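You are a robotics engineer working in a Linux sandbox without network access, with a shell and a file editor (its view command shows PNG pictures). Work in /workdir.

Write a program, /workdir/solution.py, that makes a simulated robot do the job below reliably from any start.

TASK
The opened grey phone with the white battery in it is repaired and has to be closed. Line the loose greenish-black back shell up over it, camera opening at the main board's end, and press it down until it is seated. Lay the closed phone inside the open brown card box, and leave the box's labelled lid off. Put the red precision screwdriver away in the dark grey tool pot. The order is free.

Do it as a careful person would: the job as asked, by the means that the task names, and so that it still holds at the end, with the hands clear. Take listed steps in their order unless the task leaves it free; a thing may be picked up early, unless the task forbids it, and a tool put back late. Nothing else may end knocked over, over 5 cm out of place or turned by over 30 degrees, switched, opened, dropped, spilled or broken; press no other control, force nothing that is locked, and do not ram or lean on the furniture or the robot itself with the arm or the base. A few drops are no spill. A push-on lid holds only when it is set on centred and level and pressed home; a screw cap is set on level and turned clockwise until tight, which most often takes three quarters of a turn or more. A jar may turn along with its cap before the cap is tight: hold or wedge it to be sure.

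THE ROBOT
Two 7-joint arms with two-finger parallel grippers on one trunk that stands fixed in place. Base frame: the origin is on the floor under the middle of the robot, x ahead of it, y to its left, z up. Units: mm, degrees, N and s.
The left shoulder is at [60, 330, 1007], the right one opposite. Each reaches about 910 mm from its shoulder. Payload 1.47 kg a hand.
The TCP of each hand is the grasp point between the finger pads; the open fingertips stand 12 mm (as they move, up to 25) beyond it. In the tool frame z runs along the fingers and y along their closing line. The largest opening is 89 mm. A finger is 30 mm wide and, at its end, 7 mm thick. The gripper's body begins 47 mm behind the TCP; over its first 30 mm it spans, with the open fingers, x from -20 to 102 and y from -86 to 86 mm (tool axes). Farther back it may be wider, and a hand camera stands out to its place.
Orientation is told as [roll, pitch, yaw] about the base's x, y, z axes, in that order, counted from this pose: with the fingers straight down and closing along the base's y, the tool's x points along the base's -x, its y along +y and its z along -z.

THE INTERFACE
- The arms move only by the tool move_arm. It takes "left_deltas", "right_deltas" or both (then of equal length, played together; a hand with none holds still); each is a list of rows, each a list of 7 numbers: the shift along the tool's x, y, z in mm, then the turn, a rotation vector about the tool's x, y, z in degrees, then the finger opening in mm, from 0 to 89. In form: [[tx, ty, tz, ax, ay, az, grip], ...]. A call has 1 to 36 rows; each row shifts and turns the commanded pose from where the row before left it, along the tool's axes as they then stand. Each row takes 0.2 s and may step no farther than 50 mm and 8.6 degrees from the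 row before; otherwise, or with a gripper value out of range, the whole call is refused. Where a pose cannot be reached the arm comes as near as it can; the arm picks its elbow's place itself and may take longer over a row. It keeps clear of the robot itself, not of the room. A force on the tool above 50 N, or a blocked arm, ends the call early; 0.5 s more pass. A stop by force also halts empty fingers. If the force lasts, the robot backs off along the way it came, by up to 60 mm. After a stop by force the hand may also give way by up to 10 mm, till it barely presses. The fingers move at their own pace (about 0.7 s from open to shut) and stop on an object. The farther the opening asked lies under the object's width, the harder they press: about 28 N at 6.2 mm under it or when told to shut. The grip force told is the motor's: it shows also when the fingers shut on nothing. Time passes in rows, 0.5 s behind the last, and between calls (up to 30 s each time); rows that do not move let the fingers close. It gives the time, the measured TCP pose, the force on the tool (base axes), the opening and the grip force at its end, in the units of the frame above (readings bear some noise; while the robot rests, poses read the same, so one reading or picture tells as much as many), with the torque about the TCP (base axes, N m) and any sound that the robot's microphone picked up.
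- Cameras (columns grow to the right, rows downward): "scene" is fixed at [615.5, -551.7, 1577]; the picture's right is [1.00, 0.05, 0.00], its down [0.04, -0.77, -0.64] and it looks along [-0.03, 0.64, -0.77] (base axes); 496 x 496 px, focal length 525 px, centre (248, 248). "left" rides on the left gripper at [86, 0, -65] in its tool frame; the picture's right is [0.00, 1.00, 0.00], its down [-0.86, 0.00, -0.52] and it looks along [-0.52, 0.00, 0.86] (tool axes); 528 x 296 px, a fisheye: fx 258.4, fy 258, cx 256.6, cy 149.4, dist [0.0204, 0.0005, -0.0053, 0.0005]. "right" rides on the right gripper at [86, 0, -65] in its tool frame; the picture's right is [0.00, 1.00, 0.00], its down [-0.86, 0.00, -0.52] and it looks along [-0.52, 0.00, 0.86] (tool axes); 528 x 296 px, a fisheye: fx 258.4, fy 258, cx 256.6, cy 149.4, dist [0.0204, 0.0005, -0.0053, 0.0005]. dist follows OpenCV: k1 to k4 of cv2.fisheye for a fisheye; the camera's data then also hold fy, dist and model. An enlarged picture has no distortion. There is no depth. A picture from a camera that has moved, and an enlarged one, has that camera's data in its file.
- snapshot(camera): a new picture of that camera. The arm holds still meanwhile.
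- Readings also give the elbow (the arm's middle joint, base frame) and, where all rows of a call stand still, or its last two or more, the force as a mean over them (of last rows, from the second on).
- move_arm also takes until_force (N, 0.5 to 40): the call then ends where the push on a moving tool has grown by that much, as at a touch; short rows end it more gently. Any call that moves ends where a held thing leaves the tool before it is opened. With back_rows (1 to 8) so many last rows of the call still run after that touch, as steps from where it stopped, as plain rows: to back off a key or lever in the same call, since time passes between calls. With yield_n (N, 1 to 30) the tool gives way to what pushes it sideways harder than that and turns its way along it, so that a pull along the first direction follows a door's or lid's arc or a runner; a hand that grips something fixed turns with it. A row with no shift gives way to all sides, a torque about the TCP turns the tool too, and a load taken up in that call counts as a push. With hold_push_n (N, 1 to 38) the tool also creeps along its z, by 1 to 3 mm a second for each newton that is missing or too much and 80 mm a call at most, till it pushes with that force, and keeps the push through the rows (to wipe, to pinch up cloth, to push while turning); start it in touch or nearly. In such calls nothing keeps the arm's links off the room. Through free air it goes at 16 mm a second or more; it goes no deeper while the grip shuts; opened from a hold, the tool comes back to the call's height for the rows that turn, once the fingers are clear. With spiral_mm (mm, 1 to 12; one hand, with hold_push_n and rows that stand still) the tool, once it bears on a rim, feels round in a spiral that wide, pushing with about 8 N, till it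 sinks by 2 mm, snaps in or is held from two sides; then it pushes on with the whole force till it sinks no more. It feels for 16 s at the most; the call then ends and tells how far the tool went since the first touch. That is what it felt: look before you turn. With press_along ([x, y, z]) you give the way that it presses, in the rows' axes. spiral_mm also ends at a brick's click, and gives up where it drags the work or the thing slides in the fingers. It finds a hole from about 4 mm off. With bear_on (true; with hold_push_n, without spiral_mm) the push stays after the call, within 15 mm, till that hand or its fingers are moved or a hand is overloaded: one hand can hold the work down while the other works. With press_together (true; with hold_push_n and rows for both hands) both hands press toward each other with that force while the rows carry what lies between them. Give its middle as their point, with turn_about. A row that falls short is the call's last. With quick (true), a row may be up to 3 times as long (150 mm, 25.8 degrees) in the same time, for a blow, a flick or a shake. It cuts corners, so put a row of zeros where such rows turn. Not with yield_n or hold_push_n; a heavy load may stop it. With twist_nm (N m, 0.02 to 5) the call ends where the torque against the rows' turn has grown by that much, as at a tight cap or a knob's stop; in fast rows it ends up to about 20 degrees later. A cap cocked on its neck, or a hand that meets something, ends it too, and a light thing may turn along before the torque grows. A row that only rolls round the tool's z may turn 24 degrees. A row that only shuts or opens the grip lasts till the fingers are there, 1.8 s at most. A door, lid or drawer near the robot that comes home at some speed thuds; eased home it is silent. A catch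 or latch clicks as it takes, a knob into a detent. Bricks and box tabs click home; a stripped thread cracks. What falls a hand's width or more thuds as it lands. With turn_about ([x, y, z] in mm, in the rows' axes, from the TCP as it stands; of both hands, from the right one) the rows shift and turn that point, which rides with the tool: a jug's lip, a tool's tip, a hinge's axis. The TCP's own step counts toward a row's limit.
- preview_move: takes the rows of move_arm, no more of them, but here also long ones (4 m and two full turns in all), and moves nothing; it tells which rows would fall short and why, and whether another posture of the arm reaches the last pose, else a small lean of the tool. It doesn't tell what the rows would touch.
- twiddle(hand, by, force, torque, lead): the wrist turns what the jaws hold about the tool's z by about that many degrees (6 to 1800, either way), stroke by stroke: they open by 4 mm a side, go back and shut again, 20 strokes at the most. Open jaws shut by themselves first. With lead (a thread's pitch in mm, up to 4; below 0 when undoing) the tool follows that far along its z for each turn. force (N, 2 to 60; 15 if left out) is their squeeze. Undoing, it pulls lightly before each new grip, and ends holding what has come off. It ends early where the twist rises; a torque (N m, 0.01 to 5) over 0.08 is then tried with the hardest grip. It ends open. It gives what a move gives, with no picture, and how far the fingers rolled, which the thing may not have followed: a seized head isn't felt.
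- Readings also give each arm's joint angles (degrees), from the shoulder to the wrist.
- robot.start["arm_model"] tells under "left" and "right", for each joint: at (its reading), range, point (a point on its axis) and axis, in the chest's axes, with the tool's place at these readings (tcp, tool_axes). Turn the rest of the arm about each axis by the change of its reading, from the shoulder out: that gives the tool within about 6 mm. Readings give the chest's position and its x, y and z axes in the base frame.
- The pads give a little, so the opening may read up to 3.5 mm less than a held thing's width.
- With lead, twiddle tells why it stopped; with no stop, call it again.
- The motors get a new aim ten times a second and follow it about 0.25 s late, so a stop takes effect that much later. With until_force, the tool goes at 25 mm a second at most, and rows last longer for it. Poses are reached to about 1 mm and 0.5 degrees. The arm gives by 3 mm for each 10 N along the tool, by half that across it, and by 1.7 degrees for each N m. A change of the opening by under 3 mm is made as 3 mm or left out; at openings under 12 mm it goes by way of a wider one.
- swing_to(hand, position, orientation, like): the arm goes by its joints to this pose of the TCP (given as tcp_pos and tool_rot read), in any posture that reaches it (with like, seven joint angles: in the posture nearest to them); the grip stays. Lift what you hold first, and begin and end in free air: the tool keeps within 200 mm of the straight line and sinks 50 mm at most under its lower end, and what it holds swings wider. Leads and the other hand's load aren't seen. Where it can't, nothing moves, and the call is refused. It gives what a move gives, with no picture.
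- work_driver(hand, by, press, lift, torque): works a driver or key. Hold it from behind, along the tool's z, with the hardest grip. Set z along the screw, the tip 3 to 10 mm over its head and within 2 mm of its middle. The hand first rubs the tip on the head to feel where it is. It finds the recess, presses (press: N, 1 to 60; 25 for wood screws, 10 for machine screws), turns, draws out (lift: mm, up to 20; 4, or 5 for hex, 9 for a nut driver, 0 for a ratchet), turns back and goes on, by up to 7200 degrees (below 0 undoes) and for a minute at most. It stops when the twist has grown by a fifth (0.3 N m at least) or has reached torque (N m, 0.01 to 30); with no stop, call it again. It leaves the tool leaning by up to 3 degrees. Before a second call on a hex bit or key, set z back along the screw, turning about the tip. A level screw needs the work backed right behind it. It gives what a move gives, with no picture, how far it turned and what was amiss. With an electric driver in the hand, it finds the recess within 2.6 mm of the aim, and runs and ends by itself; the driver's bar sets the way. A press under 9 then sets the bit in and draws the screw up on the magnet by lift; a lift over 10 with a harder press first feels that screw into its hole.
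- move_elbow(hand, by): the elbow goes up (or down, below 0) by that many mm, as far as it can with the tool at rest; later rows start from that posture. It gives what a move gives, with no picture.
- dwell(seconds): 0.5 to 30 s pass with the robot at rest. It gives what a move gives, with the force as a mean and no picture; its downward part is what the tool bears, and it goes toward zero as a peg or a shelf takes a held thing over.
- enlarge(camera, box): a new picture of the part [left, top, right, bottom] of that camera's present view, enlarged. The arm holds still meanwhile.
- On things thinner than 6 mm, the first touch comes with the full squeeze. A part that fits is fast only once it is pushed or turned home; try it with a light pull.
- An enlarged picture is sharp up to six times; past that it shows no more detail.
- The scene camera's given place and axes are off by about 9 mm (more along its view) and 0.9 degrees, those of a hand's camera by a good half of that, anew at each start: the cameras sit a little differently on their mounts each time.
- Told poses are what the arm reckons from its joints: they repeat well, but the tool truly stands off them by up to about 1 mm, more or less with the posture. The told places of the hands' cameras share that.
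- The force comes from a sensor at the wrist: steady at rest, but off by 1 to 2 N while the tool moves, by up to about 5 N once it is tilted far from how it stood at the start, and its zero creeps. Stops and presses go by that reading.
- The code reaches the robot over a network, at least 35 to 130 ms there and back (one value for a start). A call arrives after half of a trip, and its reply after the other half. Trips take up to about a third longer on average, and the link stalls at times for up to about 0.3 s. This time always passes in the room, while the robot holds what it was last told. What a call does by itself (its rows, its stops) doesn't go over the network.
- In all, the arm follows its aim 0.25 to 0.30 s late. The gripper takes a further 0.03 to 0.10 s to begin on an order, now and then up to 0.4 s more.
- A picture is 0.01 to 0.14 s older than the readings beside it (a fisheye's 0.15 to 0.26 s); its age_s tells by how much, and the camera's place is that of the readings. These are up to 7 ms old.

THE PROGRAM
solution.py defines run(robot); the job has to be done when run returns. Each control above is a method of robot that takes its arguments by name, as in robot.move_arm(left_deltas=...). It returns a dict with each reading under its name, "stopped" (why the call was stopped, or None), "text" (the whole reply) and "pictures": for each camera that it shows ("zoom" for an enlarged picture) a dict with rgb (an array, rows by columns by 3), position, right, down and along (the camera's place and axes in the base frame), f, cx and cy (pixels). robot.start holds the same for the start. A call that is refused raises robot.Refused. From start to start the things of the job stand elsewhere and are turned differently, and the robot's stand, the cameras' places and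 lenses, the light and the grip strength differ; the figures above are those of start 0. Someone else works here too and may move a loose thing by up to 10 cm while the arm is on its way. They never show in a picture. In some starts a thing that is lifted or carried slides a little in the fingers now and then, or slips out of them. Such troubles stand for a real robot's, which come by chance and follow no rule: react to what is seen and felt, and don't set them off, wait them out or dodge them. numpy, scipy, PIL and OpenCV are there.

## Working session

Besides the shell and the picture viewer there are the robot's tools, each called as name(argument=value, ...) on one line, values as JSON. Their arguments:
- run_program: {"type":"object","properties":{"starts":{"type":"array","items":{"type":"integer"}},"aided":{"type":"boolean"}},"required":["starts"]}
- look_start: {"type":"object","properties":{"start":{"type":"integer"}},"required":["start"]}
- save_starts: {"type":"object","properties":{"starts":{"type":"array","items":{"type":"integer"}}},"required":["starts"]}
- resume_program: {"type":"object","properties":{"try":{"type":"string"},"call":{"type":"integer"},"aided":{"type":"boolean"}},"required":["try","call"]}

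Start 0 reads:
time: 0.0
left_tcp_pos: [379.7, 95.1, 1095.1]
left_tool_rot: [0.0, 0.1, 0.1]
left_force: [0.0, 0.0, 0.0]
left_moment: [0.0, 0.0, 0.0]
left_width: 88.7
left_gripper_force: 0.0
left_joint angles: [44.5, -15.7, -6.9, 112.0, -1.8, 83.6, -141.9]
left_elbow: [43.8, 354.9, 1302.9]
right_tcp_pos: [358.1, -158.6, 1108.8]
right_tool_rot: [0.0, 0.0, 0.0]
right_force: [0.0, 0.0, 0.0]
right_moment: [0.0, 0.0, 0.0]
right_width: 88.7
right_gripper_force: 0.0
right_joint angles: [60.6, -28.1, -22.5, 117.8, -10.4, 88.5, -139.2]
right_elbow: [31.1, -422.9, 1288.0]
chest position: [-0.0, -0.0, 1007.0]
chest axes: [[1.0, 0.0, 0.0], [0.0, 1.0, 0.0], [0.0, 0.0, 1.0]]
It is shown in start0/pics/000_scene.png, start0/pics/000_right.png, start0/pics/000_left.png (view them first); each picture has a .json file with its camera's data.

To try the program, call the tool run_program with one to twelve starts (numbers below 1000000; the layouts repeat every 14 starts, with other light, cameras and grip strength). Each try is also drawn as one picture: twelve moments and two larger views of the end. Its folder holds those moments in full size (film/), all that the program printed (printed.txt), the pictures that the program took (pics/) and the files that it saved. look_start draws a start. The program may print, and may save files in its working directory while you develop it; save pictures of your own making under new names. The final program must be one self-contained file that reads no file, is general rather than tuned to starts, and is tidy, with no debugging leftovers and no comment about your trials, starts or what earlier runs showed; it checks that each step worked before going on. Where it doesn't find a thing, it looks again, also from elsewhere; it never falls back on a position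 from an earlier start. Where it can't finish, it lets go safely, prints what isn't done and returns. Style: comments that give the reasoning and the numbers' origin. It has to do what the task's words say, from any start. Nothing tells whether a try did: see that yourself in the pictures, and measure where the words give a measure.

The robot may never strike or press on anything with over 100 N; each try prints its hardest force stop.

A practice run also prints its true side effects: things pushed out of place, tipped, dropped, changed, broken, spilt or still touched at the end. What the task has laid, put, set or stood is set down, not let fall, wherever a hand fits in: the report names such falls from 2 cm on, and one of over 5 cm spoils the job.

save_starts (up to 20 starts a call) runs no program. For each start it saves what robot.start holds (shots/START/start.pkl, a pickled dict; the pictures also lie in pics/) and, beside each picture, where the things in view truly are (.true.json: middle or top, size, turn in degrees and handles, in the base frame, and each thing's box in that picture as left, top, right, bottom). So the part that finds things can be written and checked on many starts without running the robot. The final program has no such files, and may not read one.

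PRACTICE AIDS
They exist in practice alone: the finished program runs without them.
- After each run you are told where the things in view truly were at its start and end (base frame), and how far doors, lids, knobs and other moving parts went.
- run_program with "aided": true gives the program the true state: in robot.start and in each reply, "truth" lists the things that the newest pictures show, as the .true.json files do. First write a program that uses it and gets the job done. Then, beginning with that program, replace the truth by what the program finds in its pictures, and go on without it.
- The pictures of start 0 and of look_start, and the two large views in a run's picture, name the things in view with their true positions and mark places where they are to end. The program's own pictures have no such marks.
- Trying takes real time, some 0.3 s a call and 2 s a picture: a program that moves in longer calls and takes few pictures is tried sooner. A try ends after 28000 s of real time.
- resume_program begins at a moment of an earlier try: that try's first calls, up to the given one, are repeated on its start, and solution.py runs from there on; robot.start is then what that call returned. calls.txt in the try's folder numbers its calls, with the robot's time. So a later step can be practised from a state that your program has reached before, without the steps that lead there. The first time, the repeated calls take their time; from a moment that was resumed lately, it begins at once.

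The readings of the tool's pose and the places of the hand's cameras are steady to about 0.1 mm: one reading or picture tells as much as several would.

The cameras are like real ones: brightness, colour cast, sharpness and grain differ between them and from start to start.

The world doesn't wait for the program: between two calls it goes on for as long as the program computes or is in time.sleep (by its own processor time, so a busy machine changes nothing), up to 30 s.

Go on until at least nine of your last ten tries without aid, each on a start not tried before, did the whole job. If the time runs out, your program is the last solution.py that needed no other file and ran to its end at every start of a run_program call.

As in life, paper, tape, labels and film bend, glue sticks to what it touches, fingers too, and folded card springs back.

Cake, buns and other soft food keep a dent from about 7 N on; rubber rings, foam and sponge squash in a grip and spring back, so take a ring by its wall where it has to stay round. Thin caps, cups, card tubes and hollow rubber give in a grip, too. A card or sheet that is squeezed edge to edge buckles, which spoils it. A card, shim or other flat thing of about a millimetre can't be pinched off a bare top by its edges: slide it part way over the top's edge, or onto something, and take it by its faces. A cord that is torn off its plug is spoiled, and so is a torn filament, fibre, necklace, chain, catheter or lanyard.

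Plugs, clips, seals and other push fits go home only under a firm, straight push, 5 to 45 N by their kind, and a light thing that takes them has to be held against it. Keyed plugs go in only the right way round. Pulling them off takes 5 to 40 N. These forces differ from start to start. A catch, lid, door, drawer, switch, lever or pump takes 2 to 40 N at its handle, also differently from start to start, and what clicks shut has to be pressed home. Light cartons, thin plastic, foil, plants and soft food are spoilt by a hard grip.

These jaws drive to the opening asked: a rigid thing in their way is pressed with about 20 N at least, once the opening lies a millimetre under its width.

```bash
cd /workdir; ls -laR . | head -50; cat start0/pics/*.json; nproc; free -g; python3 -c "import cv2, scipy, numpy; print(cv2.__version__, scipy.__version__, numpy.__version__)"; pip list 2>/dev/null
```

```text
.:
total 16
drwxr-xr-x  4 agent agent 4096 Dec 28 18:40 .
drwxr-xr-x 22 root  root  4096 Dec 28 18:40 ..
drwxr-xr-x  2 agent agent 4096 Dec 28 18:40 pics
drwxr-xr-x  3 agent agent 4096 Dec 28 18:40 start0

./pics:
total 8
drwxr-xr-x 2 agent agent 4096 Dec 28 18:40 .
drwxr-xr-x 4 agent agent 4096 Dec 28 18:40 ..

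./start0:
total 12
drwxr-xr-x 3 agent agent 4096 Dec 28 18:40 .
drwxr-xr-x 4 agent agent 4096 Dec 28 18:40 ..
drwxr-xr-x 2 agent agent 4096 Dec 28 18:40 pics

./start0/pics:
total 812
drwxr-xr-x 2 agent agent   4096 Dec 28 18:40 .
drwxr-xr-x 3 agent agent   4096 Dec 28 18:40 ..
-rw-r--r-- 1 agent agent    270 Jan  1  1970 000_left.json
-rw-r--r-- 1 agent agent 228745 Jan  1  1970 000_left.png
-rw-r--r-- 1 agent agent    271 Jan  1  1970 000_right.json
-rw-r--r-- 1 agent agent 201910 Jan  1  1970 000_right.png
-rw-r--r-- 1 agent agent    196 Jan  1  1970 000_scene.json
-rw-r--r-- 1 agent agent 374666 Jan  1  1970 000_scene.png
{"position": [293.4, 94.0, 1158.8], "right": [0.0005, 1.0, -0.0003], "down": [0.8567, -0.0004, 0.5159], "along": [0.5159, -0.0006, -0.8567], "f": 258.4, "cx": 256.6, "cy": 149.4, "fy": 258.0, "dist": [0.0204, 0.0005, -0.0053, 0.0005], "model": "fisheye", "age_s": 0.219}{"position": [272.0, -157.8, 1173.2], "right": [0.0009, 1.0, 0.0002], "down": [0.8559, -0.0009, 0.5172], "along": [0.5172, -0.0004, -0.8559], "f": 258.4, "cx": 256.6, "cy": 149.4, "fy": 258.0, "dist": [0.0204, 0.0005, -0.0053, 0.0005], "model": "fisheye", "age_s": 0.227}{"position": [615.5, -551.7, 1577.0], "right": [0.9988, 0.0481, 0.0], "down": [0.0371, -0.7703, -0.6366], "along": [-0.0306, 0.6359, -0.7712], "f": 524.8, "cx": 248.0, "cy": 248.0, "age_s": 0.043}2
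               total        used        free      shared  buff/cache   available
Mem:               3           0           3           0           0           3
Swap:              0           0           0
4.12.0 1.16.1 2.3.5
```

View /workdir/start0/pics/000_scene.png

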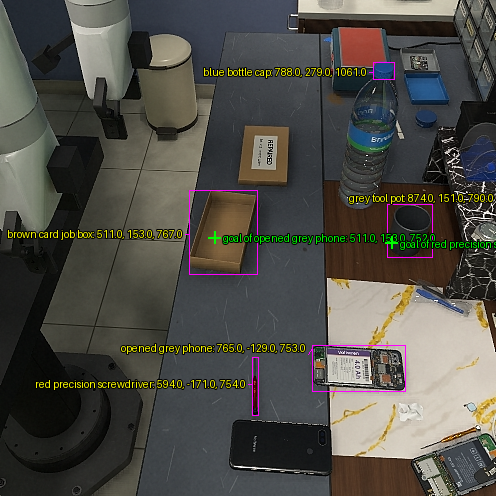

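View /workdir/start0/pics/000_right.png

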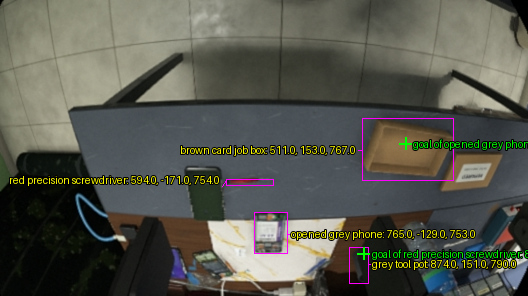

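View /workdir/start0/pics/000_left.png

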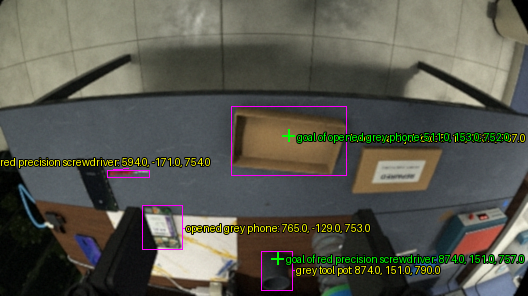

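save_starts(starts=[0,1,2,3,4,5,6,7,8,9,10,11,12,13,14,15,16,17,18,19])

```text
shots/0: start.pkl, pics/000_scene.true.json, pics/000_right.true.json, pics/000_left.true.json
shots/1: start.pkl, pics/000_scene.true.json, pics/000_right.true.json, pics/000_left.true.json
shots/2: start.pkl, pics/000_scene.true.json, pics/000_right.true.json, pics/000_left.true.json
shots/3: start.pkl, pics/000_scene.true.json, pics/000_right.true.json, pics/000_left.true.json
shots/4: start.pkl, pics/000_scene.true.json, pics/000_right.true.json, pics/000_left.true.json
shots/5: start.pkl, pics/000_scene.true.json, pics/000_right.true.json, pics/000_left.true.json
shots/6: start.pkl, pics/000_scene.true.json, pics/000_right.true.json, pics/000_left.true.json
shots/7: start.pkl, pics/000_scene.true.json, pics/000_right.true.json, pics/000_left.true.json
shots/8: start.pkl, pics/000_scene.true.json, pics/000_right.true.json, pics/000_left.true.json
shots/9: start.pkl, pics/000_scene.true.json, pics/000_right.true.json, pics/000_left.true.json
shots/10: start.pkl, pics/000_scene.true.json, pics/000_right.true.json, pics/000_left.true.json
shots/11: start.pkl, pics/000_scene.true.json, pics/000_right.true.json, pics/000_left.true.json
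shots/12: start.pkl, pics/000_scene.true.json, pics/000_right.true.json, pics/000_left.true.json
shots/13: start.pkl, pics/000_scene.true.json, pics/000_right.true.json, pics/000_left.true.json
shots/14: start.pkl, pics/000_scene.true.json, pics/000_right.true.json, pics/000_left.true.json
shots/15: start.pkl, pics/000_scene.true.json, pics/000_right.true.json, pics/000_left.true.json
shots/16: start.pkl, pics/000_scene.true.json, pics/000_right.true.json, pics/000_left.true.json
shots/17: start.pkl, pics/000_scene.true.json, pics/000_right.true.json, pics/000_left.true.json
shots/18: start.pkl, pics/000_scene.true.json, pics/000_right.true.json, pics/000_left.true.json
shots/19: start.pkl, pics/000_scene.true.json, pics/000_right.true.json, pics/000_left.true.json
```

```bash
cd /workdir; ls shots/0 shots/0/pics; cat shots/0/pics/000_scene.true.json; echo; python3 -c "
import pickle
d=pickle.load(open('shots/0/start.pkl','rb'))
for k,v in d.items():
    if k!='pictures': print(k, ':', v)
for k,v in d['pictures'].items(): print(k, {a:(b.shape if hasattr(b,'shape') and b.ndim>1 else b) for a,b in v.items()})
"
```

```text
shots/0:
pics
start.pkl

shots/0/pics:
000_left.json
000_left.png
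000_left.true.json
000_right.json
000_right.png
000_right.true.json
000_scene.json
000_scene.png
000_scene.true.json
{"time_s": 0.0, "things": [{"name": "opened grey phone", "centre": [765.0, -129.0, 753.0], "size": [72.0, 151.0, 6.0], "yaw": -90.0, "tilt": 0, "foot_top_z": [750.0, 756.0], "box": [312, 345, 405, 391]}, {"name": "brown card job box", "top": [511.0, 153.0, 752.0], "size": [174.0, 89.0], "yaw": 84.0}, {"name": "red precision screwdriver", "centre": [594.0, -171.0, 754.0], "size": [11.0, 11.0, 102.0], "yaw": 0.0, "tilt": 88, "foot_top_z": [745.0, 762.0], "box": [252, 357, 258, 415]}, {"name": "grey tool pot", "centre": [874.0, 151.0, 790.0], "size": [70.0, 68.0, 80.0], "yaw": 39.0, "tilt": 0, "foot_top_z": [750.0, 830.0], "box": [387, 204, 432, 257]}, {"name": "brown card job box", "centre": [511.0, 153.0, 767.0], "size": [185.0, 100.0, 34.0], "yaw": 84.0, "tilt": 0, "foot_top_z": [750.0, 784.0], "box": [189, 190, 257, 274]}, {"name": "blue bottle cap", "centre": [788.0, 279.0, 1061.0], "size": [34.0, 34.0, 14.0], "yaw": -50.0, "tilt": 0, "foot_top_z": [1054.0, 1068.0], "box": [373, 62, 394, 79]}]}
stopped : None
text : time: 0.0
left_tcp_pos: [379.7, 95.1, 1095.1]
left_tool_rot: [0.0, 0.1, 0.1]
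left_force: [0.0, 0.0, 0.0]
left_moment: [0.0, 0.0, 0.0]
left_width: 88.7
left_gripper_force: 0.0
left_joint angles: [44.5, -15.7, -6.9, 112.0, -1.8, 83.6, -141.9]
left_elbow: [43.8, 354.9, 1302.9]
right_tcp_pos: [358.1, -158.6, 1108.8]
right_tool_rot: [0.0, 0.0, 0.0]
right_force: [0.0, 0.0, 0.0]
right_moment: [0.0, 0.0, 0.0]
right_width: 88.7
right_gripper_force: 0.0
right_joint angles: [60.6, -28.1, -22.5, 117.8, -10.4, 88.5, -139.2]
right_elbow: [31.1, -422.9, 1288.0]
chest position: [-0.0, -0.0, 1007.0]
chest axes: [[1.0, 0.0, 0.0], [0.0, 1.0, 0.0], [0.0, 0.0, 1.0]]
time : 0.0
left_tcp_pos : [379.7, 95.1, 1095.1]
left_tool_rot : [0.0, 0.1, 0.1]
left_force : [0.0, 0.0, 0.0]
left_moment : [0.0, 0.0, 0.0]
left_width : 88.7
left_gripper_force : 0.0
left_joint angles : [44.5, -15.7, -6.9, 112.0, -1.8, 83.6, -141.9]
left_elbow : [43.8, 354.9, 1302.9]
right_tcp_pos : [358.1, -158.6, 1108.8]
right_tool_rot : [0.0, 0.0, 0.0]
right_force : [0.0, 0.0, 0.0]
right_moment : [0.0, 0.0, 0.0]
right_width : 88.7
right_gripper_force : 0.0
right_joint angles : [60.6, -28.1, -22.5, 117.8, -10.4, 88.5, -139.2]
right_elbow : [31.1, -422.9, 1288.0]
chest position : [-0.0, -0.0, 1007.0]
chest axes : [[1.0, 0.0, 0.0], [0.0, 1.0, 0.0], [0.0, 0.0, 1.0]]
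arm_model : {'left': {'at': [44.47, -15.73, -6.93, 112.02, -1.81, 83.62, -141.95], 'range': [[-175.0, 175.0], [-116.0, 118.0], [-175.0, 175.0], [-3.0, 181.0], [-175.0, 175.0], [-95.0, 178.0], [-175.0, 175.0]], 'point': [[60.0, 330.0, 0.0], [60.0, 330.0, 0.0], [3.3, 385.6, 282.0], [43.6, 355.0, 296.2], [320.1, 142.1, 334.9], [320.1, 142.1, 334.9], [379.9, 95.3, 237.9]], 'axis': [[0.0, 0.0, -1.0], [0.7005, 0.7136, 0.0], [0.1934, -0.1899, -0.9626], [0.6125, 0.7898, -0.0327], [-0.783, 0.6119, 0.1115], [0.6156, 0.7881, -0.0013], [0.0011, 0.0008, 1.0]], 'slides': [False, False, False, False, False, False, False], 'tcp': [379.8, 95.1, 88.1], 'tool_axes': [[-1.0, -0.001, 0.0011], [-0.001, 1.0, -0.0008], [-0.0011, -0.0008, -1.0]]}, 'right': {'at': [60.63, -28.1, -22.49, 117.79, -10.41, 88.5, -139.18], 'range': [[-175.0, 175.0], [-116.0, 118.0], [-175.0, 175.0], [-3.0, 181.0], [-175.0, 175.0], [-95.0, 178.0], [-175.0, 175.0]], 'point': [[60.0, -330.0, 0.0], [60.0, -330.0, 0.0], [-7.7, -450.3, 258.5], [30.8, -422.8, 281.3], [300.5, -208.2, 348.5], [300.5, -208.2, 348.5], [358.0, -158.5, 251.5]], 'axis': [[0.0, 0.0, 1.0], [-0.8714, 0.4905, 0.0], [-0.2311, -0.4105, 0.8821], [-0.6397, 0.7472, 0.1802], [0.7563, 0.6537, -0.0262], [-0.654, 0.7565, -0.0004], [0.0002, -0.0004, -1.0]], 'slides': [False, False, False, False, False, False, False], 'tcp': [358.0, -158.6, 101.7], 'tool_axes': [[-1.0, -0.0004, -0.0002], [-0.0004, 1.0, -0.0004], [0.0002, -0.0004, -1.0]]}}
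scene {'position': array([ 615.5, -551.7, 1577. ]), 'right': array([0.9988, 0.0481, 0.    ]), 'down': array([ 0.0371, -0.7703, -0.6366]), 'along': array([-0.0306,  0.6359, -0.7712]), 'f': 524.8, 'cx': 248.0, 'cy': 248.0, 'age_s': 0.043, 'rgb': (496, 496, 3)}
right {'position': array([ 272. , -157.8, 1173.2]), 'right': array([9.e-04, 1.e+00, 2.e-04]), 'down': array([ 0.8559, -0.0009,  0.5172]), 'along': array([ 5.172e-01, -4.000e-04, -8.559e-01]), 'f': 258.4, 'cx': 256.6, 'cy': 149.4, 'fy': 258.0, 'dist': array([ 0.0204,  0.0005, -0.0053,  0.0005]), 'model': 'fisheye', 'age_s': 0.227, 'rgb': (296, 528, 3)}
left {'position': array([ 293.4,   94. , 1158.8]), 'right': array([ 5.e-04,  1.e+00, -3.e-04]), 'down': array([ 8.567e-01, -4.000e-04,  5.159e-01]), 'along': array([ 5.159e-01, -6.000e-04, -8.567e-01]), 'f': 258.4, 'cx': 256.6, 'cy': 149.4, 'fy': 258.0, 'dist': array([ 0.0204,  0.0005, -0.0053,  0.0005]), 'model': 'fisheye', 'age_s': 0.219, 'rgb': (296, 528, 3)}
```

```bash
cd /workdir; mkdir -p viz; python3 -c "
import pickle, numpy as np, cv2
ims=[pickle.load(open(f'shots/{i}/start.pkl','rb'))['pictures']['scene']['rgb'] for i in range(20)]
for n,idx in enumerate([range(0,6),range(6,12),range(12,18)]):
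    L=[ims[i].copy() for i in idx]
    for i,im in zip(idx,L): cv2.putText(im,str(i),(5,25),0,1,(255,255,0),2)
    M=np.vstack([np.hstack(L[:3]),np.hstack(L[3:])])
    cv2.imwrite(f'viz/m{n}.png',M[...,::-1])
"
```

```text
(no output)
```

View /workdir/viz/m0.png

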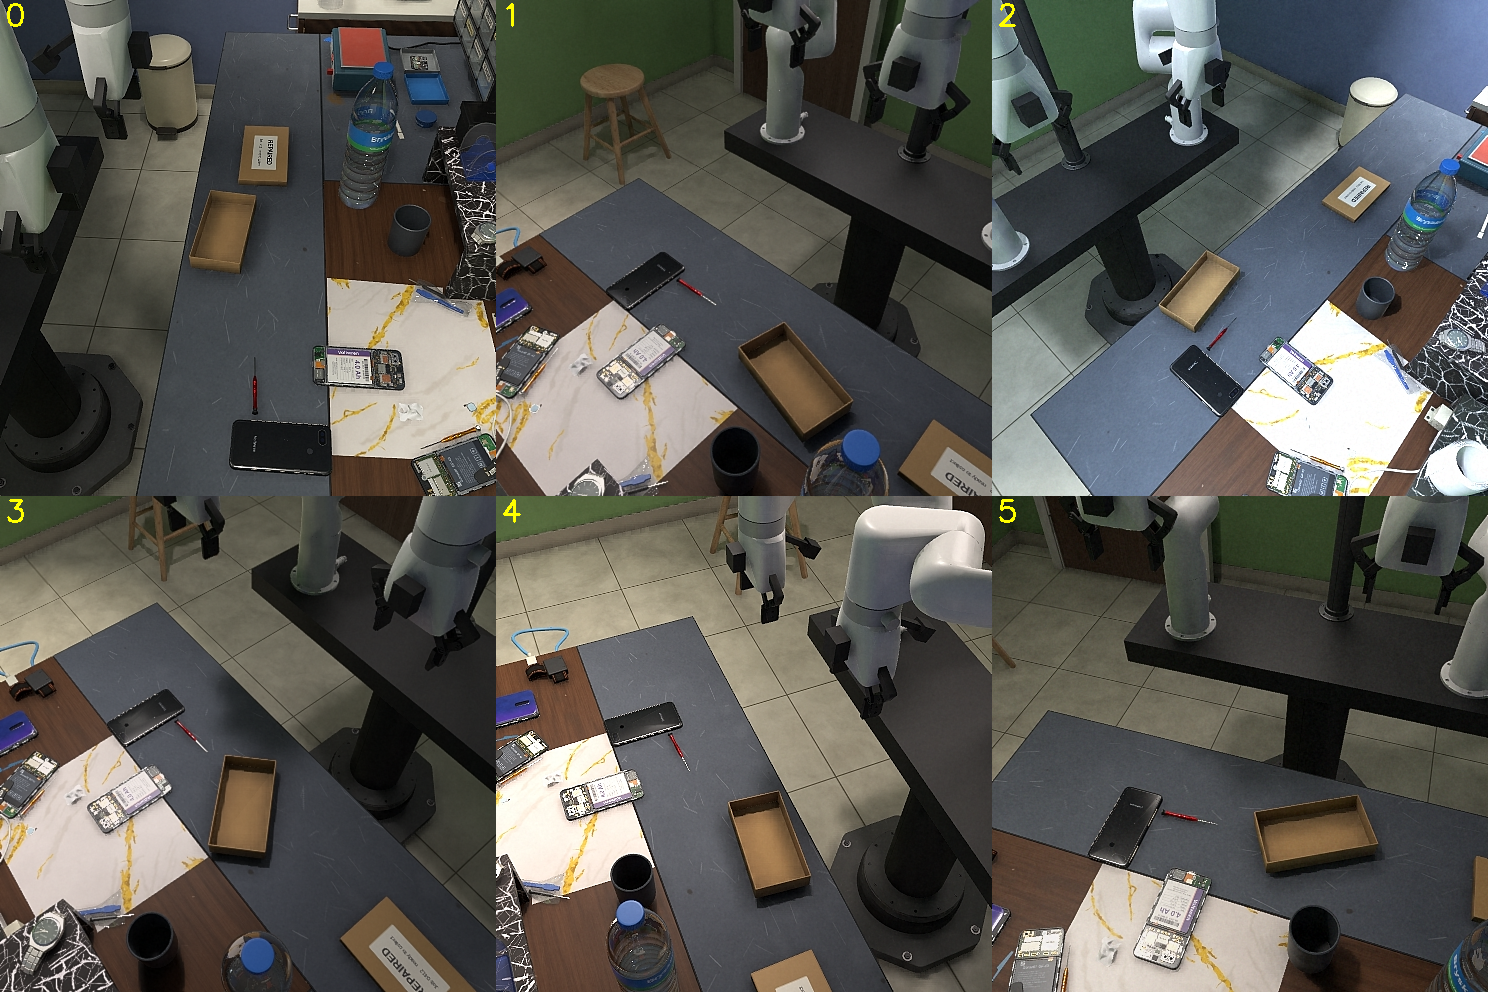

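View /workdir/viz/m1.png

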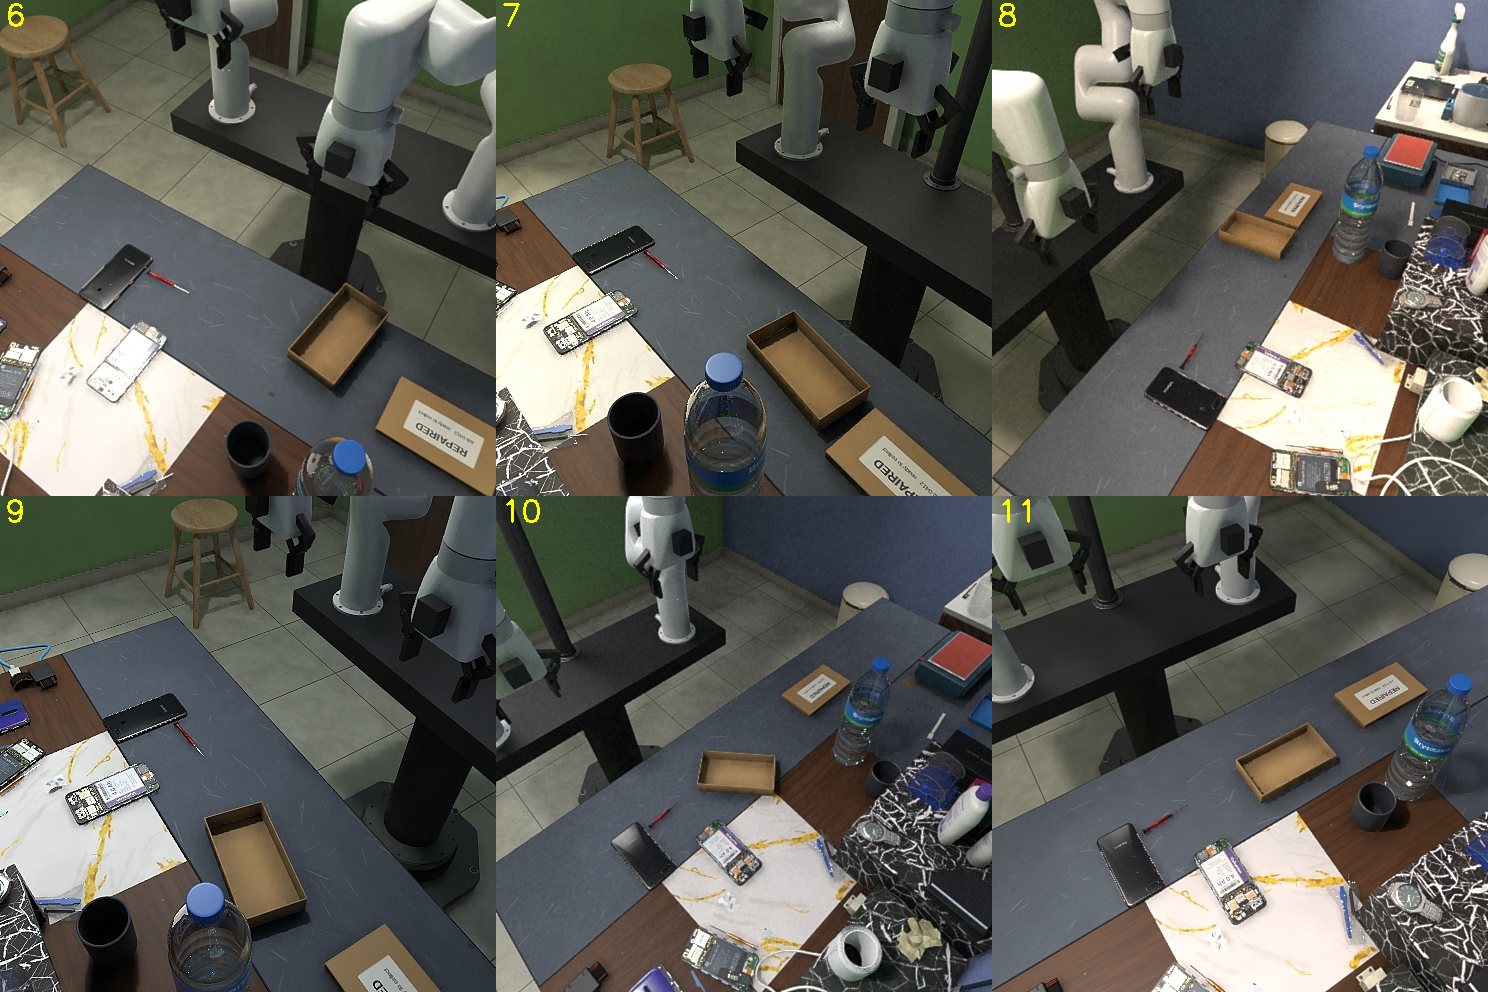

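View /workdir/viz/m2.png

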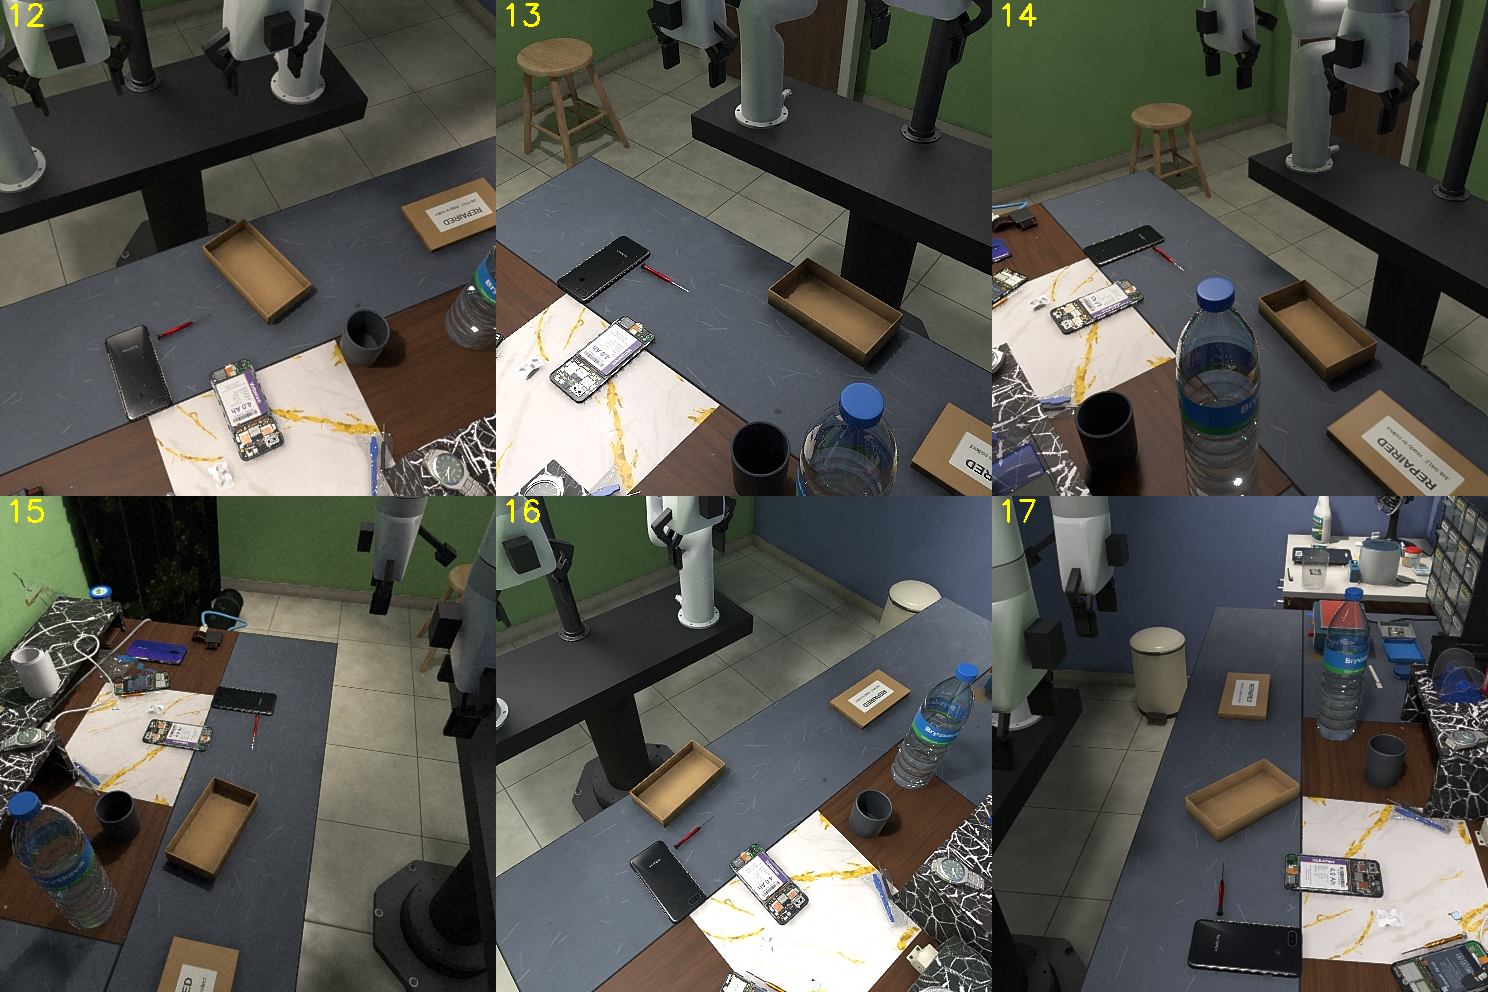

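```bash
cd /workdir; python3 -c "
import json,pickle
for i in range(20):
    seen={}
    for c in ['scene','left','right']:
        for t in json.load(open(f'shots/{i}/pics/000_{c}.true.json'))['things']:
            if 'centre' in t: seen[t['name']]=t
    d=pickle.load(open(f'shots/{i}/start.pkl','rb'))
    print(i, d['left_tcp_pos'], d['right_tcp_pos'], d['chest position'], d['pictures']['scene']['position'], d['pictures']['scene']['f'])
    for n,t in seen.items(): print('    ',n,t['centre'],t['size'],t['yaw'],t['tilt'],t['foot_top_z'])
"
```

```text
0 [379.7, 95.1, 1095.1] [358.1, -158.6, 1108.8] [-0.0, -0.0, 1007.0] [ 615.5 -551.7 1577. ] 524.8
     opened grey phone [765.0, -129.0, 753.0] [72.0, 151.0, 6.0] -90.0 0 [750.0, 756.0]
     red precision screwdriver [594.0, -171.0, 754.0] [11.0, 11.0, 102.0] 0.0 88 [745.0, 762.0]
     grey tool pot [874.0, 151.0, 790.0] [70.0, 68.0, 80.0] 39.0 0 [750.0, 830.0]
     brown card job box [511.0, 153.0, 767.0] [185.0, 100.0, 34.0] 84.0 0 [750.0, 784.0]
     blue bottle cap [788.0, 279.0, 1061.0] [34.0, 34.0, 14.0] -50.0 0 [1054.0, 1068.0]
1 [364.1, 143.2, 1094.5] [374.0, -117.8, 1139.9] [-0.0, -0.1, 1006.8] [1052.   428.3 1512.4] 497.6
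     opened grey phone [815.0, -29.0, 753.0] [72.0, 151.0, 6.0] -90.0 0 [750.0, 756.0]
     red precision screwdriver [644.0, -71.0, 754.0] [11.0, 11.0, 102.0] 0.0 88 [745.0, 762.0]
     grey tool pot [845.0, 226.0, 790.0] [70.0, 68.0, 80.0] -53.0 0 [750.0, 830.0]
2 [374.8, 113.2, 1086.3] [326.1, -217.6, 1149.1] [-0.1, -0.0, 1006.8] [ 942.1 -396.9 1597.5] 414.0
     opened grey phone [815.0, -79.0, 753.0] [72.0, 151.0, 6.0] -90.0 0 [750.0, 756.0]
     red precision screwdriver [644.0, -121.0, 754.0] [11.0, 11.0, 102.0] 0.0 88 [745.0, 762.0]
     grey tool pot [853.0, 157.0, 790.0] [70.0, 68.0, 80.0] -126.0 0 [750.0, 830.0]
     brown card job box [534.0, -79.0, 767.0] [185.0, 100.0, 34.0] -81.0 0 [750.0, 784.0]
3 [364.5, 142.4, 1095.3] [454.6, -255.3, 1081.9] [-0.0, 0.2, 1007.0] [ 849.6  401.1 1613.2] 501.8
     opened grey phone [765.0, -79.0, 753.0] [72.0, 151.0, 6.0] -90.0 0 [750.0, 756.0]
     red precision screwdriver [594.0, -121.0, 754.0] [11.0, 11.0, 102.0] 0.0 88 [745.0, 762.0]
     grey tool pot [869.0, 178.0, 790.0] [70.0, 68.0, 80.0] 83.0 0 [750.0, 830.0]
     black back shell [640.0, -220.0, 754.0] [77.0, 156.0, 7.0] -90.0 0 [750.0, 757.0]
     brown card job box [609.0, 73.0, 767.0] [185.0, 100.0, 34.0] -136.0 0 [750.0, 784.0]
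     loudspeaker module [701.0, -99.0, 755.0] [25.0, 16.0, 3.0] -90.0 0 [753.0, 756.0]
4 [382.9, 81.9, 1113.9] [411.3, -212.3, 1059.9] [-0.3, 0.0, 1007.0] [ 802.1  651.5 1850.5] 681.4
     opened grey phone [765.0, -129.0, 753.0] [72.0, 151.0, 6.0] -90.0 0 [750.0, 756.0]
     red precision screwdriver [594.0, -171.0, 754.0] [11.0, 11.0, 102.0] 0.0 88 [745.0, 762.0]
     grey tool pot [762.0, 96.0, 790.0] [70.0, 68.0, 80.0] 156.0 0 [750.0, 830.0]
     brown card job box [514.0, 94.0, 767.0] [185.0, 100.0, 34.0] 84.0 0 [750.0, 784.0]
     black back shell [640.0, -270.0, 754.0] [77.0, 156.0, 7.0] -90.0 0 [750.0, 757.0]
     loudspeaker module [701.0, -149.0, 755.0] [25.0, 16.0, 3.0] -90.0 0 [753.0, 756.0]
5 [363.5, 145.1, 1108.4] [428.7, -251.5, 1143.9] [0.1, 0.1, 1007.1] [1064.2  133.6 1541.6] 538.6
     opened grey phone [765.0, -79.0, 753.0] [72.0, 151.0, 6.0] -90.0 0 [750.0, 756.0]
     red precision screwdriver [594.0, -121.0, 754.0] [11.0, 11.0, 102.0] 0.0 88 [745.0, 762.0]
     grey tool pot [753.0, 131.0, 790.0] [70.0, 68.0, 80.0] 176.0 0 [750.0, 830.0]
     brown card job box [565.0, 93.0, 767.0] [185.0, 100.0, 34.0] -61.0 0 [750.0, 784.0]
     black back shell [640.0, -220.0, 754.0] [77.0, 156.0, 7.0] -90.0 0 [750.0, 757.0]
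6 [438.6, 147.8, 1045.4] [345.0, -185.7, 1118.9] [-0.0, -0.1, 1007.1] [ 956.   316.9 1601.9] 495.1
     opened grey phone [765.0, -79.0, 753.0] [72.0, 151.0, 6.0] -90.0 0 [750.0, 756.0]
     red precision screwdriver [594.0, -121.0, 754.0] [11.0, 11.0, 102.0] 0.0 88 [745.0, 762.0]
     grey tool pot [784.0, 199.0, 790.0] [70.0, 68.0, 80.0] -19.0 0 [750.0, 830.0]
     brown card job box [515.0, 224.0, 767.0] [185.0, 100.0, 34.0] 173.0 0 [750.0, 784.0]
     blue bottle cap [788.0, 329.0, 1061.0] [34.0, 34.0, 14.0] -50.0 0 [1054.0, 1068.0]
     large water bottle [788.0, 329.0, 907.0] [86.0, 83.0, 315.0] -50.0 0 [750.0, 1065.0]
     brown card job box lid [580.0, 450.0, 758.0] [193.0, 108.0, 16.0] -90.0 0 [750.0, 766.0]
7 [368.0, 133.0, 1091.4] [408.2, -217.1, 1065.0] [-0.0, 0.2, 1007.1] [ 963.8  503.1 1457.2] 528.7
     opened grey phone [765.0, -129.0, 753.0] [72.0, 151.0, 6.0] -90.0 0 [750.0, 756.0]
     red precision screwdriver [594.0, -171.0, 754.0] [11.0, 11.0, 102.0] 0.0 88 [745.0, 762.0]
     grey tool pot [822.0, 124.0, 790.0] [70.0, 68.0, 80.0] 20.0 0 [750.0, 830.0]
     brown card job box [555.0, 185.0, 767.0] [185.0, 100.0, 34.0] -96.0 0 [750.0, 784.0]
     black back shell [640.0, -270.0, 754.0] [77.0, 156.0, 7.0] -90.0 0 [750.0, 757.0]
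     loudspeaker module [701.0, -149.0, 755.0] [25.0, 16.0, 3.0] -90.0 0 [753.0, 756.0]
     blue bottle cap [788.0, 279.0, 1061.0] [34.0, 34.0, 14.0] -50.0 0 [1054.0, 1068.0]
8 [350.9, 173.8, 1144.8] [419.2, -196.3, 1048.8] [0.1, 0.0, 1006.9] [ 932.7 -513.2 1536.4] 426.3
     opened grey phone [765.0, -79.0, 753.0] [72.0, 151.0, 6.0] -90.0 0 [750.0, 756.0]
     red precision screwdriver [594.0, -121.0, 754.0] [11.0, 11.0, 102.0] 0.0 88 [745.0, 762.0]
     grey tool pot [905.0, 324.0, 790.0] [70.0, 68.0, 80.0] -13.0 0 [750.0, 830.0]
     black back shell [640.0, -220.0, 754.0] [77.0, 156.0, 7.0] -90.0 0 [750.0, 757.0]
     loudspeaker module [701.0, -99.0, 755.0] [25.0, 16.0, 3.0] -90.0 0 [753.0, 756.0]
     brown card job box [548.0, 266.0, 767.0] [185.0, 100.0, 34.0] 1.0 0 [750.0, 784.0]
9 [420.3, 193.8, 1050.4] [435.0, -158.4, 1055.5] [0.0, 0.1, 1006.9] [ 931.4  526.8 1507.6] 546.4
     opened grey phone [815.0, -79.0, 753.0] [72.0, 151.0, 6.0] -90.0 0 [750.0, 756.0]
     red precision screwdriver [644.0, -121.0, 754.0] [11.0, 11.0, 102.0] 0.0 88 [745.0, 762.0]
     grey tool pot [918.0, 175.0, 790.0] [70.0, 68.0, 80.0] -92.0 0 [750.0, 830.0]
     brown card job box [685.0, 171.0, 767.0] [185.0, 100.0, 34.0] 78.0 0 [750.0, 784.0]
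     black back shell [690.0, -220.0, 754.0] [77.0, 156.0, 7.0] -90.0 0 [750.0, 757.0]
     brown card job box lid [630.0, 450.0, 758.0] [193.0, 108.0, 16.0] -90.0 0 [750.0, 766.0]
     blue bottle cap [838.0, 329.0, 1061.0] [34.0, 34.0, 14.0] -50.0 0 [1054.0, 1068.0]
     loudspeaker module [751.0, -98.0, 755.0] [25.0, 16.0, 3.0] -90.0 0 [753.0, 756.0]
10 [361.8, 150.1, 1130.7] [402.2, -228.4, 1065.2] [0.1, 0.2, 1006.8] [1029.1 -311.6 1614.4] 394.6
     opened grey phone [765.0, -79.0, 753.0] [72.0, 151.0, 6.0] -90.0 0 [750.0, 756.0]
     red precision screwdriver [594.0, -121.0, 754.0] [11.0, 11.0, 102.0] 0.0 88 [745.0, 762.0]
     grey tool pot [903.0, 297.0, 790.0] [70.0, 68.0, 80.0] 76.0 0 [750.0, 830.0]
     black back shell [640.0, -220.0, 754.0] [77.0, 156.0, 7.0] -90.0 0 [750.0, 757.0]
     loudspeaker module [701.0, -99.0, 755.0] [25.0, 16.0, 3.0] -90.0 0 [753.0, 756.0]
11 [379.1, 98.5, 1069.7] [343.4, -188.0, 1132.3] [-0.1, -0.1, 1007.1] [1014.8 -246.5 1593.8] 472.4
     opened grey phone [765.0, -129.0, 753.0] [72.0, 151.0, 6.0] -90.0 0 [750.0, 756.0]
     red precision screwdriver [594.0, -171.0, 754.0] [11.0, 11.0, 102.0] 0.0 88 [745.0, 762.0]
     grey tool pot [804.0, 170.0, 790.0] [70.0, 68.0, 80.0] 4.0 0 [750.0, 830.0]
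     brown card job box [619.0, 100.0, 767.0] [185.0, 100.0, 34.0] 89.0 0 [750.0, 784.0]
     blue bottle cap [788.0, 279.0, 1061.0] [34.0, 34.0, 14.0] -50.0 0 [1054.0, 1068.0]
12 [379.6, 92.2, 1099.4] [358.1, -158.2, 1136.6] [0.0, -0.2, 1007.1] [ 944.5 -173.1 1602.1] 539.9
     opened grey phone [715.0, -79.0, 753.0] [72.0, 151.0, 6.0] -90.0 0 [750.0, 756.0]
     red precision screwdriver [544.0, -121.0, 754.0] [11.0, 11.0, 102.0] 0.0 88 [745.0, 762.0]
     grey tool pot [697.0, 138.0, 790.0] [70.0, 68.0, 80.0] -108.0 0 [750.0, 830.0]
     brown card job box [495.0, 34.0, 767.0] [185.0, 100.0, 34.0] 17.0 0 [750.0, 784.0]
     blue bottle cap [738.0, 329.0, 1061.0] [34.0, 34.0, 14.0] -50.0 0 [1054.0, 1068.0]
13 [366.2, 139.1, 1149.5] [424.4, -185.4, 1046.0] [-0.1, 0.1, 1006.8] [1047.4  422.4 1459.4] 590.0
     opened grey phone [765.0, -79.0, 753.0] [72.0, 151.0, 6.0] -90.0 0 [750.0, 756.0]
     red precision screwdriver [594.0, -121.0, 754.0] [11.0, 11.0, 102.0] 0.0 88 [745.0, 762.0]
     grey tool pot [767.0, 216.0, 790.0] [70.0, 68.0, 80.0] -171.0 0 [750.0, 830.0]
     black back shell [640.0, -220.0, 754.0] [77.0, 156.0, 7.0] -90.0 0 [750.0, 757.0]
     brown card job box [484.0, 141.0, 767.0] [185.0, 100.0, 34.0] -94.0 0 [750.0, 784.0]
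     loudspeaker module [701.0, -99.0, 755.0] [25.0, 16.0, 3.0] -90.0 0 [753.0, 756.0]
14 [382.2, 85.8, 1076.5] [411.1, -212.8, 1071.2] [0.0, 0.0, 1007.1] [ 985.5  583.4 1363.7] 524.2
     opened grey phone [765.0, -129.0, 753.0] [72.0, 151.0, 6.0] -90.0 0 [750.0, 756.0]
     red precision screwdriver [594.0, -171.0, 754.0] [11.0, 11.0, 102.0] 0.0 88 [745.0, 762.0]
     grey tool pot [874.0, 151.0, 790.0] [70.0, 68.0, 80.0] 39.0 0 [750.0, 830.0]
     brown card job box [511.0, 153.0, 767.0] [185.0, 100.0, 34.0] 84.0 0 [750.0, 784.0]
     black back shell [640.0, -270.0, 754.0] [77.0, 156.0, 7.0] -90.0 0 [750.0, 757.0]
     loudspeaker module [701.0, -149.0, 755.0] [25.0, 16.0, 3.0] -90.0 0 [753.0, 756.0]
     blue bottle cap [788.0, 279.0, 1061.0] [34.0, 34.0, 14.0] -50.0 0 [1054.0, 1068.0]
15 [349.9, 176.5, 1137.0] [430.4, -169.8, 1070.7] [0.1, 0.1, 1007.0] [ 510.4  600.5 1516.3] 447.9
     opened grey phone [815.0, -29.0, 753.0] [72.0, 151.0, 6.0] -90.0 0 [750.0, 756.0]
     red precision screwdriver [644.0, -71.0, 754.0] [11.0, 11.0, 102.0] 0.0 88 [745.0, 762.0]
     grey tool pot [845.0, 226.0, 790.0] [70.0, 68.0, 80.0] -53.0 0 [750.0, 830.0]
     black back shell [690.0, -170.0, 754.0] [77.0, 156.0, 7.0] -90.0 0 [750.0, 757.0]
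16 [374.7, 114.5, 1147.9] [345.5, -185.1, 1146.4] [0.0, 0.0, 1007.0] [1005.5 -335.3 1574.1] 440.8
     opened grey phone [815.0, -79.0, 753.0] [72.0, 151.0, 6.0] -90.0 0 [750.0, 756.0]
     red precision screwdriver [644.0, -121.0, 754.0] [11.0, 11.0, 102.0] 0.0 88 [745.0, 762.0]
     grey tool pot [853.0, 157.0, 790.0] [70.0, 68.0, 80.0] -126.0 0 [750.0, 830.0]
     brown card job box [534.0, -79.0, 767.0] [185.0, 100.0, 34.0] -81.0 0 [750.0, 784.0]
17 [379.3, 97.8, 1093.5] [405.0, -223.1, 1101.8] [-0.0, -0.0, 1007.0] [ 665.4 -659.5 1417.6] 539.8
     opened grey phone [765.0, -79.0, 753.0] [72.0, 151.0, 6.0] -90.0 0 [750.0, 756.0]
     red precision screwdriver [594.0, -121.0, 754.0] [11.0, 11.0, 102.0] 0.0 88 [745.0, 762.0]
     grey tool pot [869.0, 178.0, 790.0] [70.0, 68.0, 80.0] 83.0 0 [750.0, 830.0]
     brown card job box [609.0, 73.0, 767.0] [185.0, 100.0, 34.0] -136.0 0 [750.0, 784.0]
     black back shell [640.0, -220.0, 754.0] [77.0, 156.0, 7.0] -90.0 0 [750.0, 757.0]
18 [374.1, 115.7, 1110.2] [328.0, -213.9, 1136.1] [-0.1, -0.2, 1007.0] [1084.5  383.5 1384.9] 581.1
     opened grey phone [765.0, -129.0, 753.0] [72.0, 151.0, 6.0] -90.0 0 [750.0, 756.0]
     red precision screwdriver [594.0, -171.0, 754.0] [11.0, 11.0, 102.0] 0.0 88 [745.0, 762.0]
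     grey tool pot [762.0, 96.0, 790.0] [70.0, 68.0, 80.0] 156.0 0 [750.0, 830.0]
     brown card job box [514.0, 94.0, 767.0] [185.0, 100.0, 34.0] 84.0 0 [750.0, 784.0]
     blue bottle cap [788.0, 279.0, 1061.0] [34.0, 34.0, 14.0] -50.0 0 [1054.0, 1068.0]
19 [420.3, 193.9, 1047.4] [345.6, -184.1, 1145.6] [-0.0, 0.0, 1006.9] [ 802.3 -523.6 1506.3] 502.7
     opened grey phone [765.0, -79.0, 753.0] [72.0, 151.0, 6.0] -90.0 0 [750.0, 756.0]
     red precision screwdriver [594.0, -121.0, 754.0] [11.0, 11.0, 102.0] 0.0 88 [745.0, 762.0]
     grey tool pot [753.0, 131.0, 790.0] [70.0, 68.0, 80.0] 176.0 0 [750.0, 830.0]
     brown card job box [565.0, 93.0, 767.0] [185.0, 100.0, 34.0] -61.0 0 [750.0, 784.0]
     blue bottle cap [788.0, 329.0, 1061.0] [34.0, 34.0, 14.0] -50.0 0 [1054.0, 1068.0]
     brown card job box lid [580.0, 450.0, 758.0] [193.0, 108.0, 16.0] -90.0 0 [750.0, 766.0]
     large water bottle [788.0, 329.0, 907.0] [86.0, 83.0, 315.0] -50.0 0 [750.0, 1065.0]
```

```bash
cd /workdir; mkdir -p dev; cat > dev/base.py <<'EOF'
import numpy as np, cv2, pickle, time
from scipy.spatial.transform import Rotation as Rot
R0 = np.diag([-1., 1., -1.])
def rot_of(rpy): return Rot.from_euler('xyz', rpy, degrees=True).as_matrix() @ R0
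def rpy_of(R): return Rot.from_matrix(R @ R0).as_euler('xyz', degrees=True)
def rz(a): return Rot.from_euler('z', a, degrees=True).as_matrix()
def ry(a): return Rot.from_euler('y', a, degrees=True).as_matrix()
def rx(a): return Rot.from_euler('x', a, degrees=True).as_matrix()
def tool(heading, tilt, up=True):
    """fingers lean by tilt toward heading; camera on the heading side if up"""
    return rz(heading) @ ry(-tilt) @ (rz(180) if up else np.eye(3)) @ R0
class Bot:
    def __init__(s, robot):
        s.r = robot; s.last = robot.start; s.n = 0
        s.cmd = {h: s.pose(h) for h in ('left', 'right')}
        s.grip = {h: (89. if s.last[h+'_width']>87 else s.last[h+'_width']) for h in ('left', 'right')}
    def pose(s, h): return np.array(s.last[h+'_tcp_pos'], float), rot_of(s.last[h+'_tool_rot'])
    def rows(s, p0, Ra, p1, Rb, g, step=40, turn=8):
        rv = Rot.from_matrix(Ra.T @ Rb).as_rotvec()
        n = int(max(1, np.ceil(np.linalg.norm(p1-p0)/step), np.ceil(np.degrees(np.linalg.norm(rv))/turn)))
        out = []; R = Ra
        for i in range(n):
            out.append([*map(float, R.T @ (p1-p0)/n), *map(float, np.degrees(rv)/n), float(g)])
            R = R @ Rot.from_rotvec(rv/n).as_matrix()
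        return out
    def go(s, h, p=None, R=None, g=None, step=40, turn=8, rest=0, **kw):
        p0, Ra = s.cmd[h]
        p = p0 if p is None else np.array(p, float); R = Ra if R is None else R
        if g is not None: s.grip[h] = g
        rows = s.rows(p0, Ra, p, R, s.grip[h], step, turn) + [[0.]*6+[float(s.grip[h])]]*rest
        for i in range(0, len(rows), 36):
            s.last = s.r.move_arm(**{h+'_deltas': rows[i:i+36]}, **kw)
            if s.last['stopped']: break
        s.cmd[h] = (p, R) if not s.last['stopped'] else s.pose(h)
        s.show(h, p)
        return s.last
    def show(s, h, p=None):
        L = s.last
        print('t', L['time'], h, 'want', None if p is None else np.round(p,1), 'at', L[h+'_tcp_pos'], L[h+'_tool_rot'], 'F', L[h+'_force'], 'w', L[h+'_width'], L[h+'_gripper_force'], 'q', L[h+'_joint angles'], L['stopped'], L.get('sound'))
    def save(s, name, rep, key):
        pic = rep['pictures'][key]
        cv2.imwrite(name+'.png', pic['rgb'][..., ::-1])
        pickle.dump({k: v for k, v in rep.items()}, open(name+'.pkl', 'wb'))
        return pic
    def snap(s, cam, name): return s.save(name, s.r.snapshot(camera=cam), cam)
    def zoom(s, cam, box, name): return s.save(name, s.r.enlarge(camera=cam, box=[int(round(b)) for b in box]), 'zoom')
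def project(pic, P):
    d = np.atleast_2d(P) - pic['position']
    x, y, z = d @ pic['right'], d @ pic['down'], d @ pic['along']
    if pic.get('model') == 'fisheye':
        r = np.hypot(x, y); th = np.arctan2(r, z); k = pic['dist']
        td = th*(1+k[0]*th**2+k[1]*th**4+k[2]*th**6+k[3]*th**8)
        sc = td/np.maximum(r, 1e-9)
        return np.c_[pic['cx']+pic['f']*x*sc, pic['cy']+pic['fy']*y*sc]
    return np.c_[pic['cx']+pic['f']*x/z, pic['cy']+pic.get('fy', pic['f'])*y/z]
def truth(rep, name):
    t = rep['truth']; t = t['things'] if isinstance(t, dict) else t
    for x in t:
        if x['name'] == name and 'centre' in x: return x
EOF
cat > dev/e1.py <<'EOF'
def run(robot):
    b = Bot(robot)
    print(robot.start.get('truth'))
    sc = robot.start['pictures']['scene']
    for name, P, w in [('phone', [765,-129,753], 110), ('shell', [640,-270,754], 120), ('driver', [594,-171,754], 83), ('box', [511,153,767], 110), ('pot', [874,151,790], 83)]:
        u, v = project(sc, P)[0]
        u = np.clip(u, w/2, 496-w/2); v = np.clip(v, w/2, 496-w/2)
        p = b.zoom('scene', [u-w/2, v-w/2, u+w/2, v+w/2], 'sc_'+name)
        print({k: (x.shape if k=='rgb' else x) for k, x in p.items()})
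    t=time.time()
    r = b.go('right', [400,-250,1050], tool(90,0))
    print(time.time()-t, r['text'], list(r.keys()), list(r['pictures'].keys()))
    b.go('right', [480,-250,1000], tool(0,0))
    b.go('right', [600,-270,860], tool(0,31))
    b.snap('right', 'r_shell')
    p=b.zoom('right', [120,0,408,296], 'r_shell_z')
    print({k: (x.shape if k=='rgb' else x) for k, x in p.items()})
    b.go('right', [725,-129,860], tool(0,31))
    b.snap('right', 'r_phone')
    p=b.zoom('right', [120,0,408,296], 'r_phone_z')
    p=b.zoom('right', [0,0,528,296], 'r_phone_full')
    print({k: (x.shape if k=='rgb' else x) for k, x in p.items()})
    p=b.zoom('right', [180,200,300,270], 'r_phone_z2')
    print({k: (x.shape if k=='rgb' else x) for k, x in p.items()})
    b.snap('scene', 'sc_end')
EOF
cat dev/base.py dev/e1.py > solution.py
```

```text
(no output)
```

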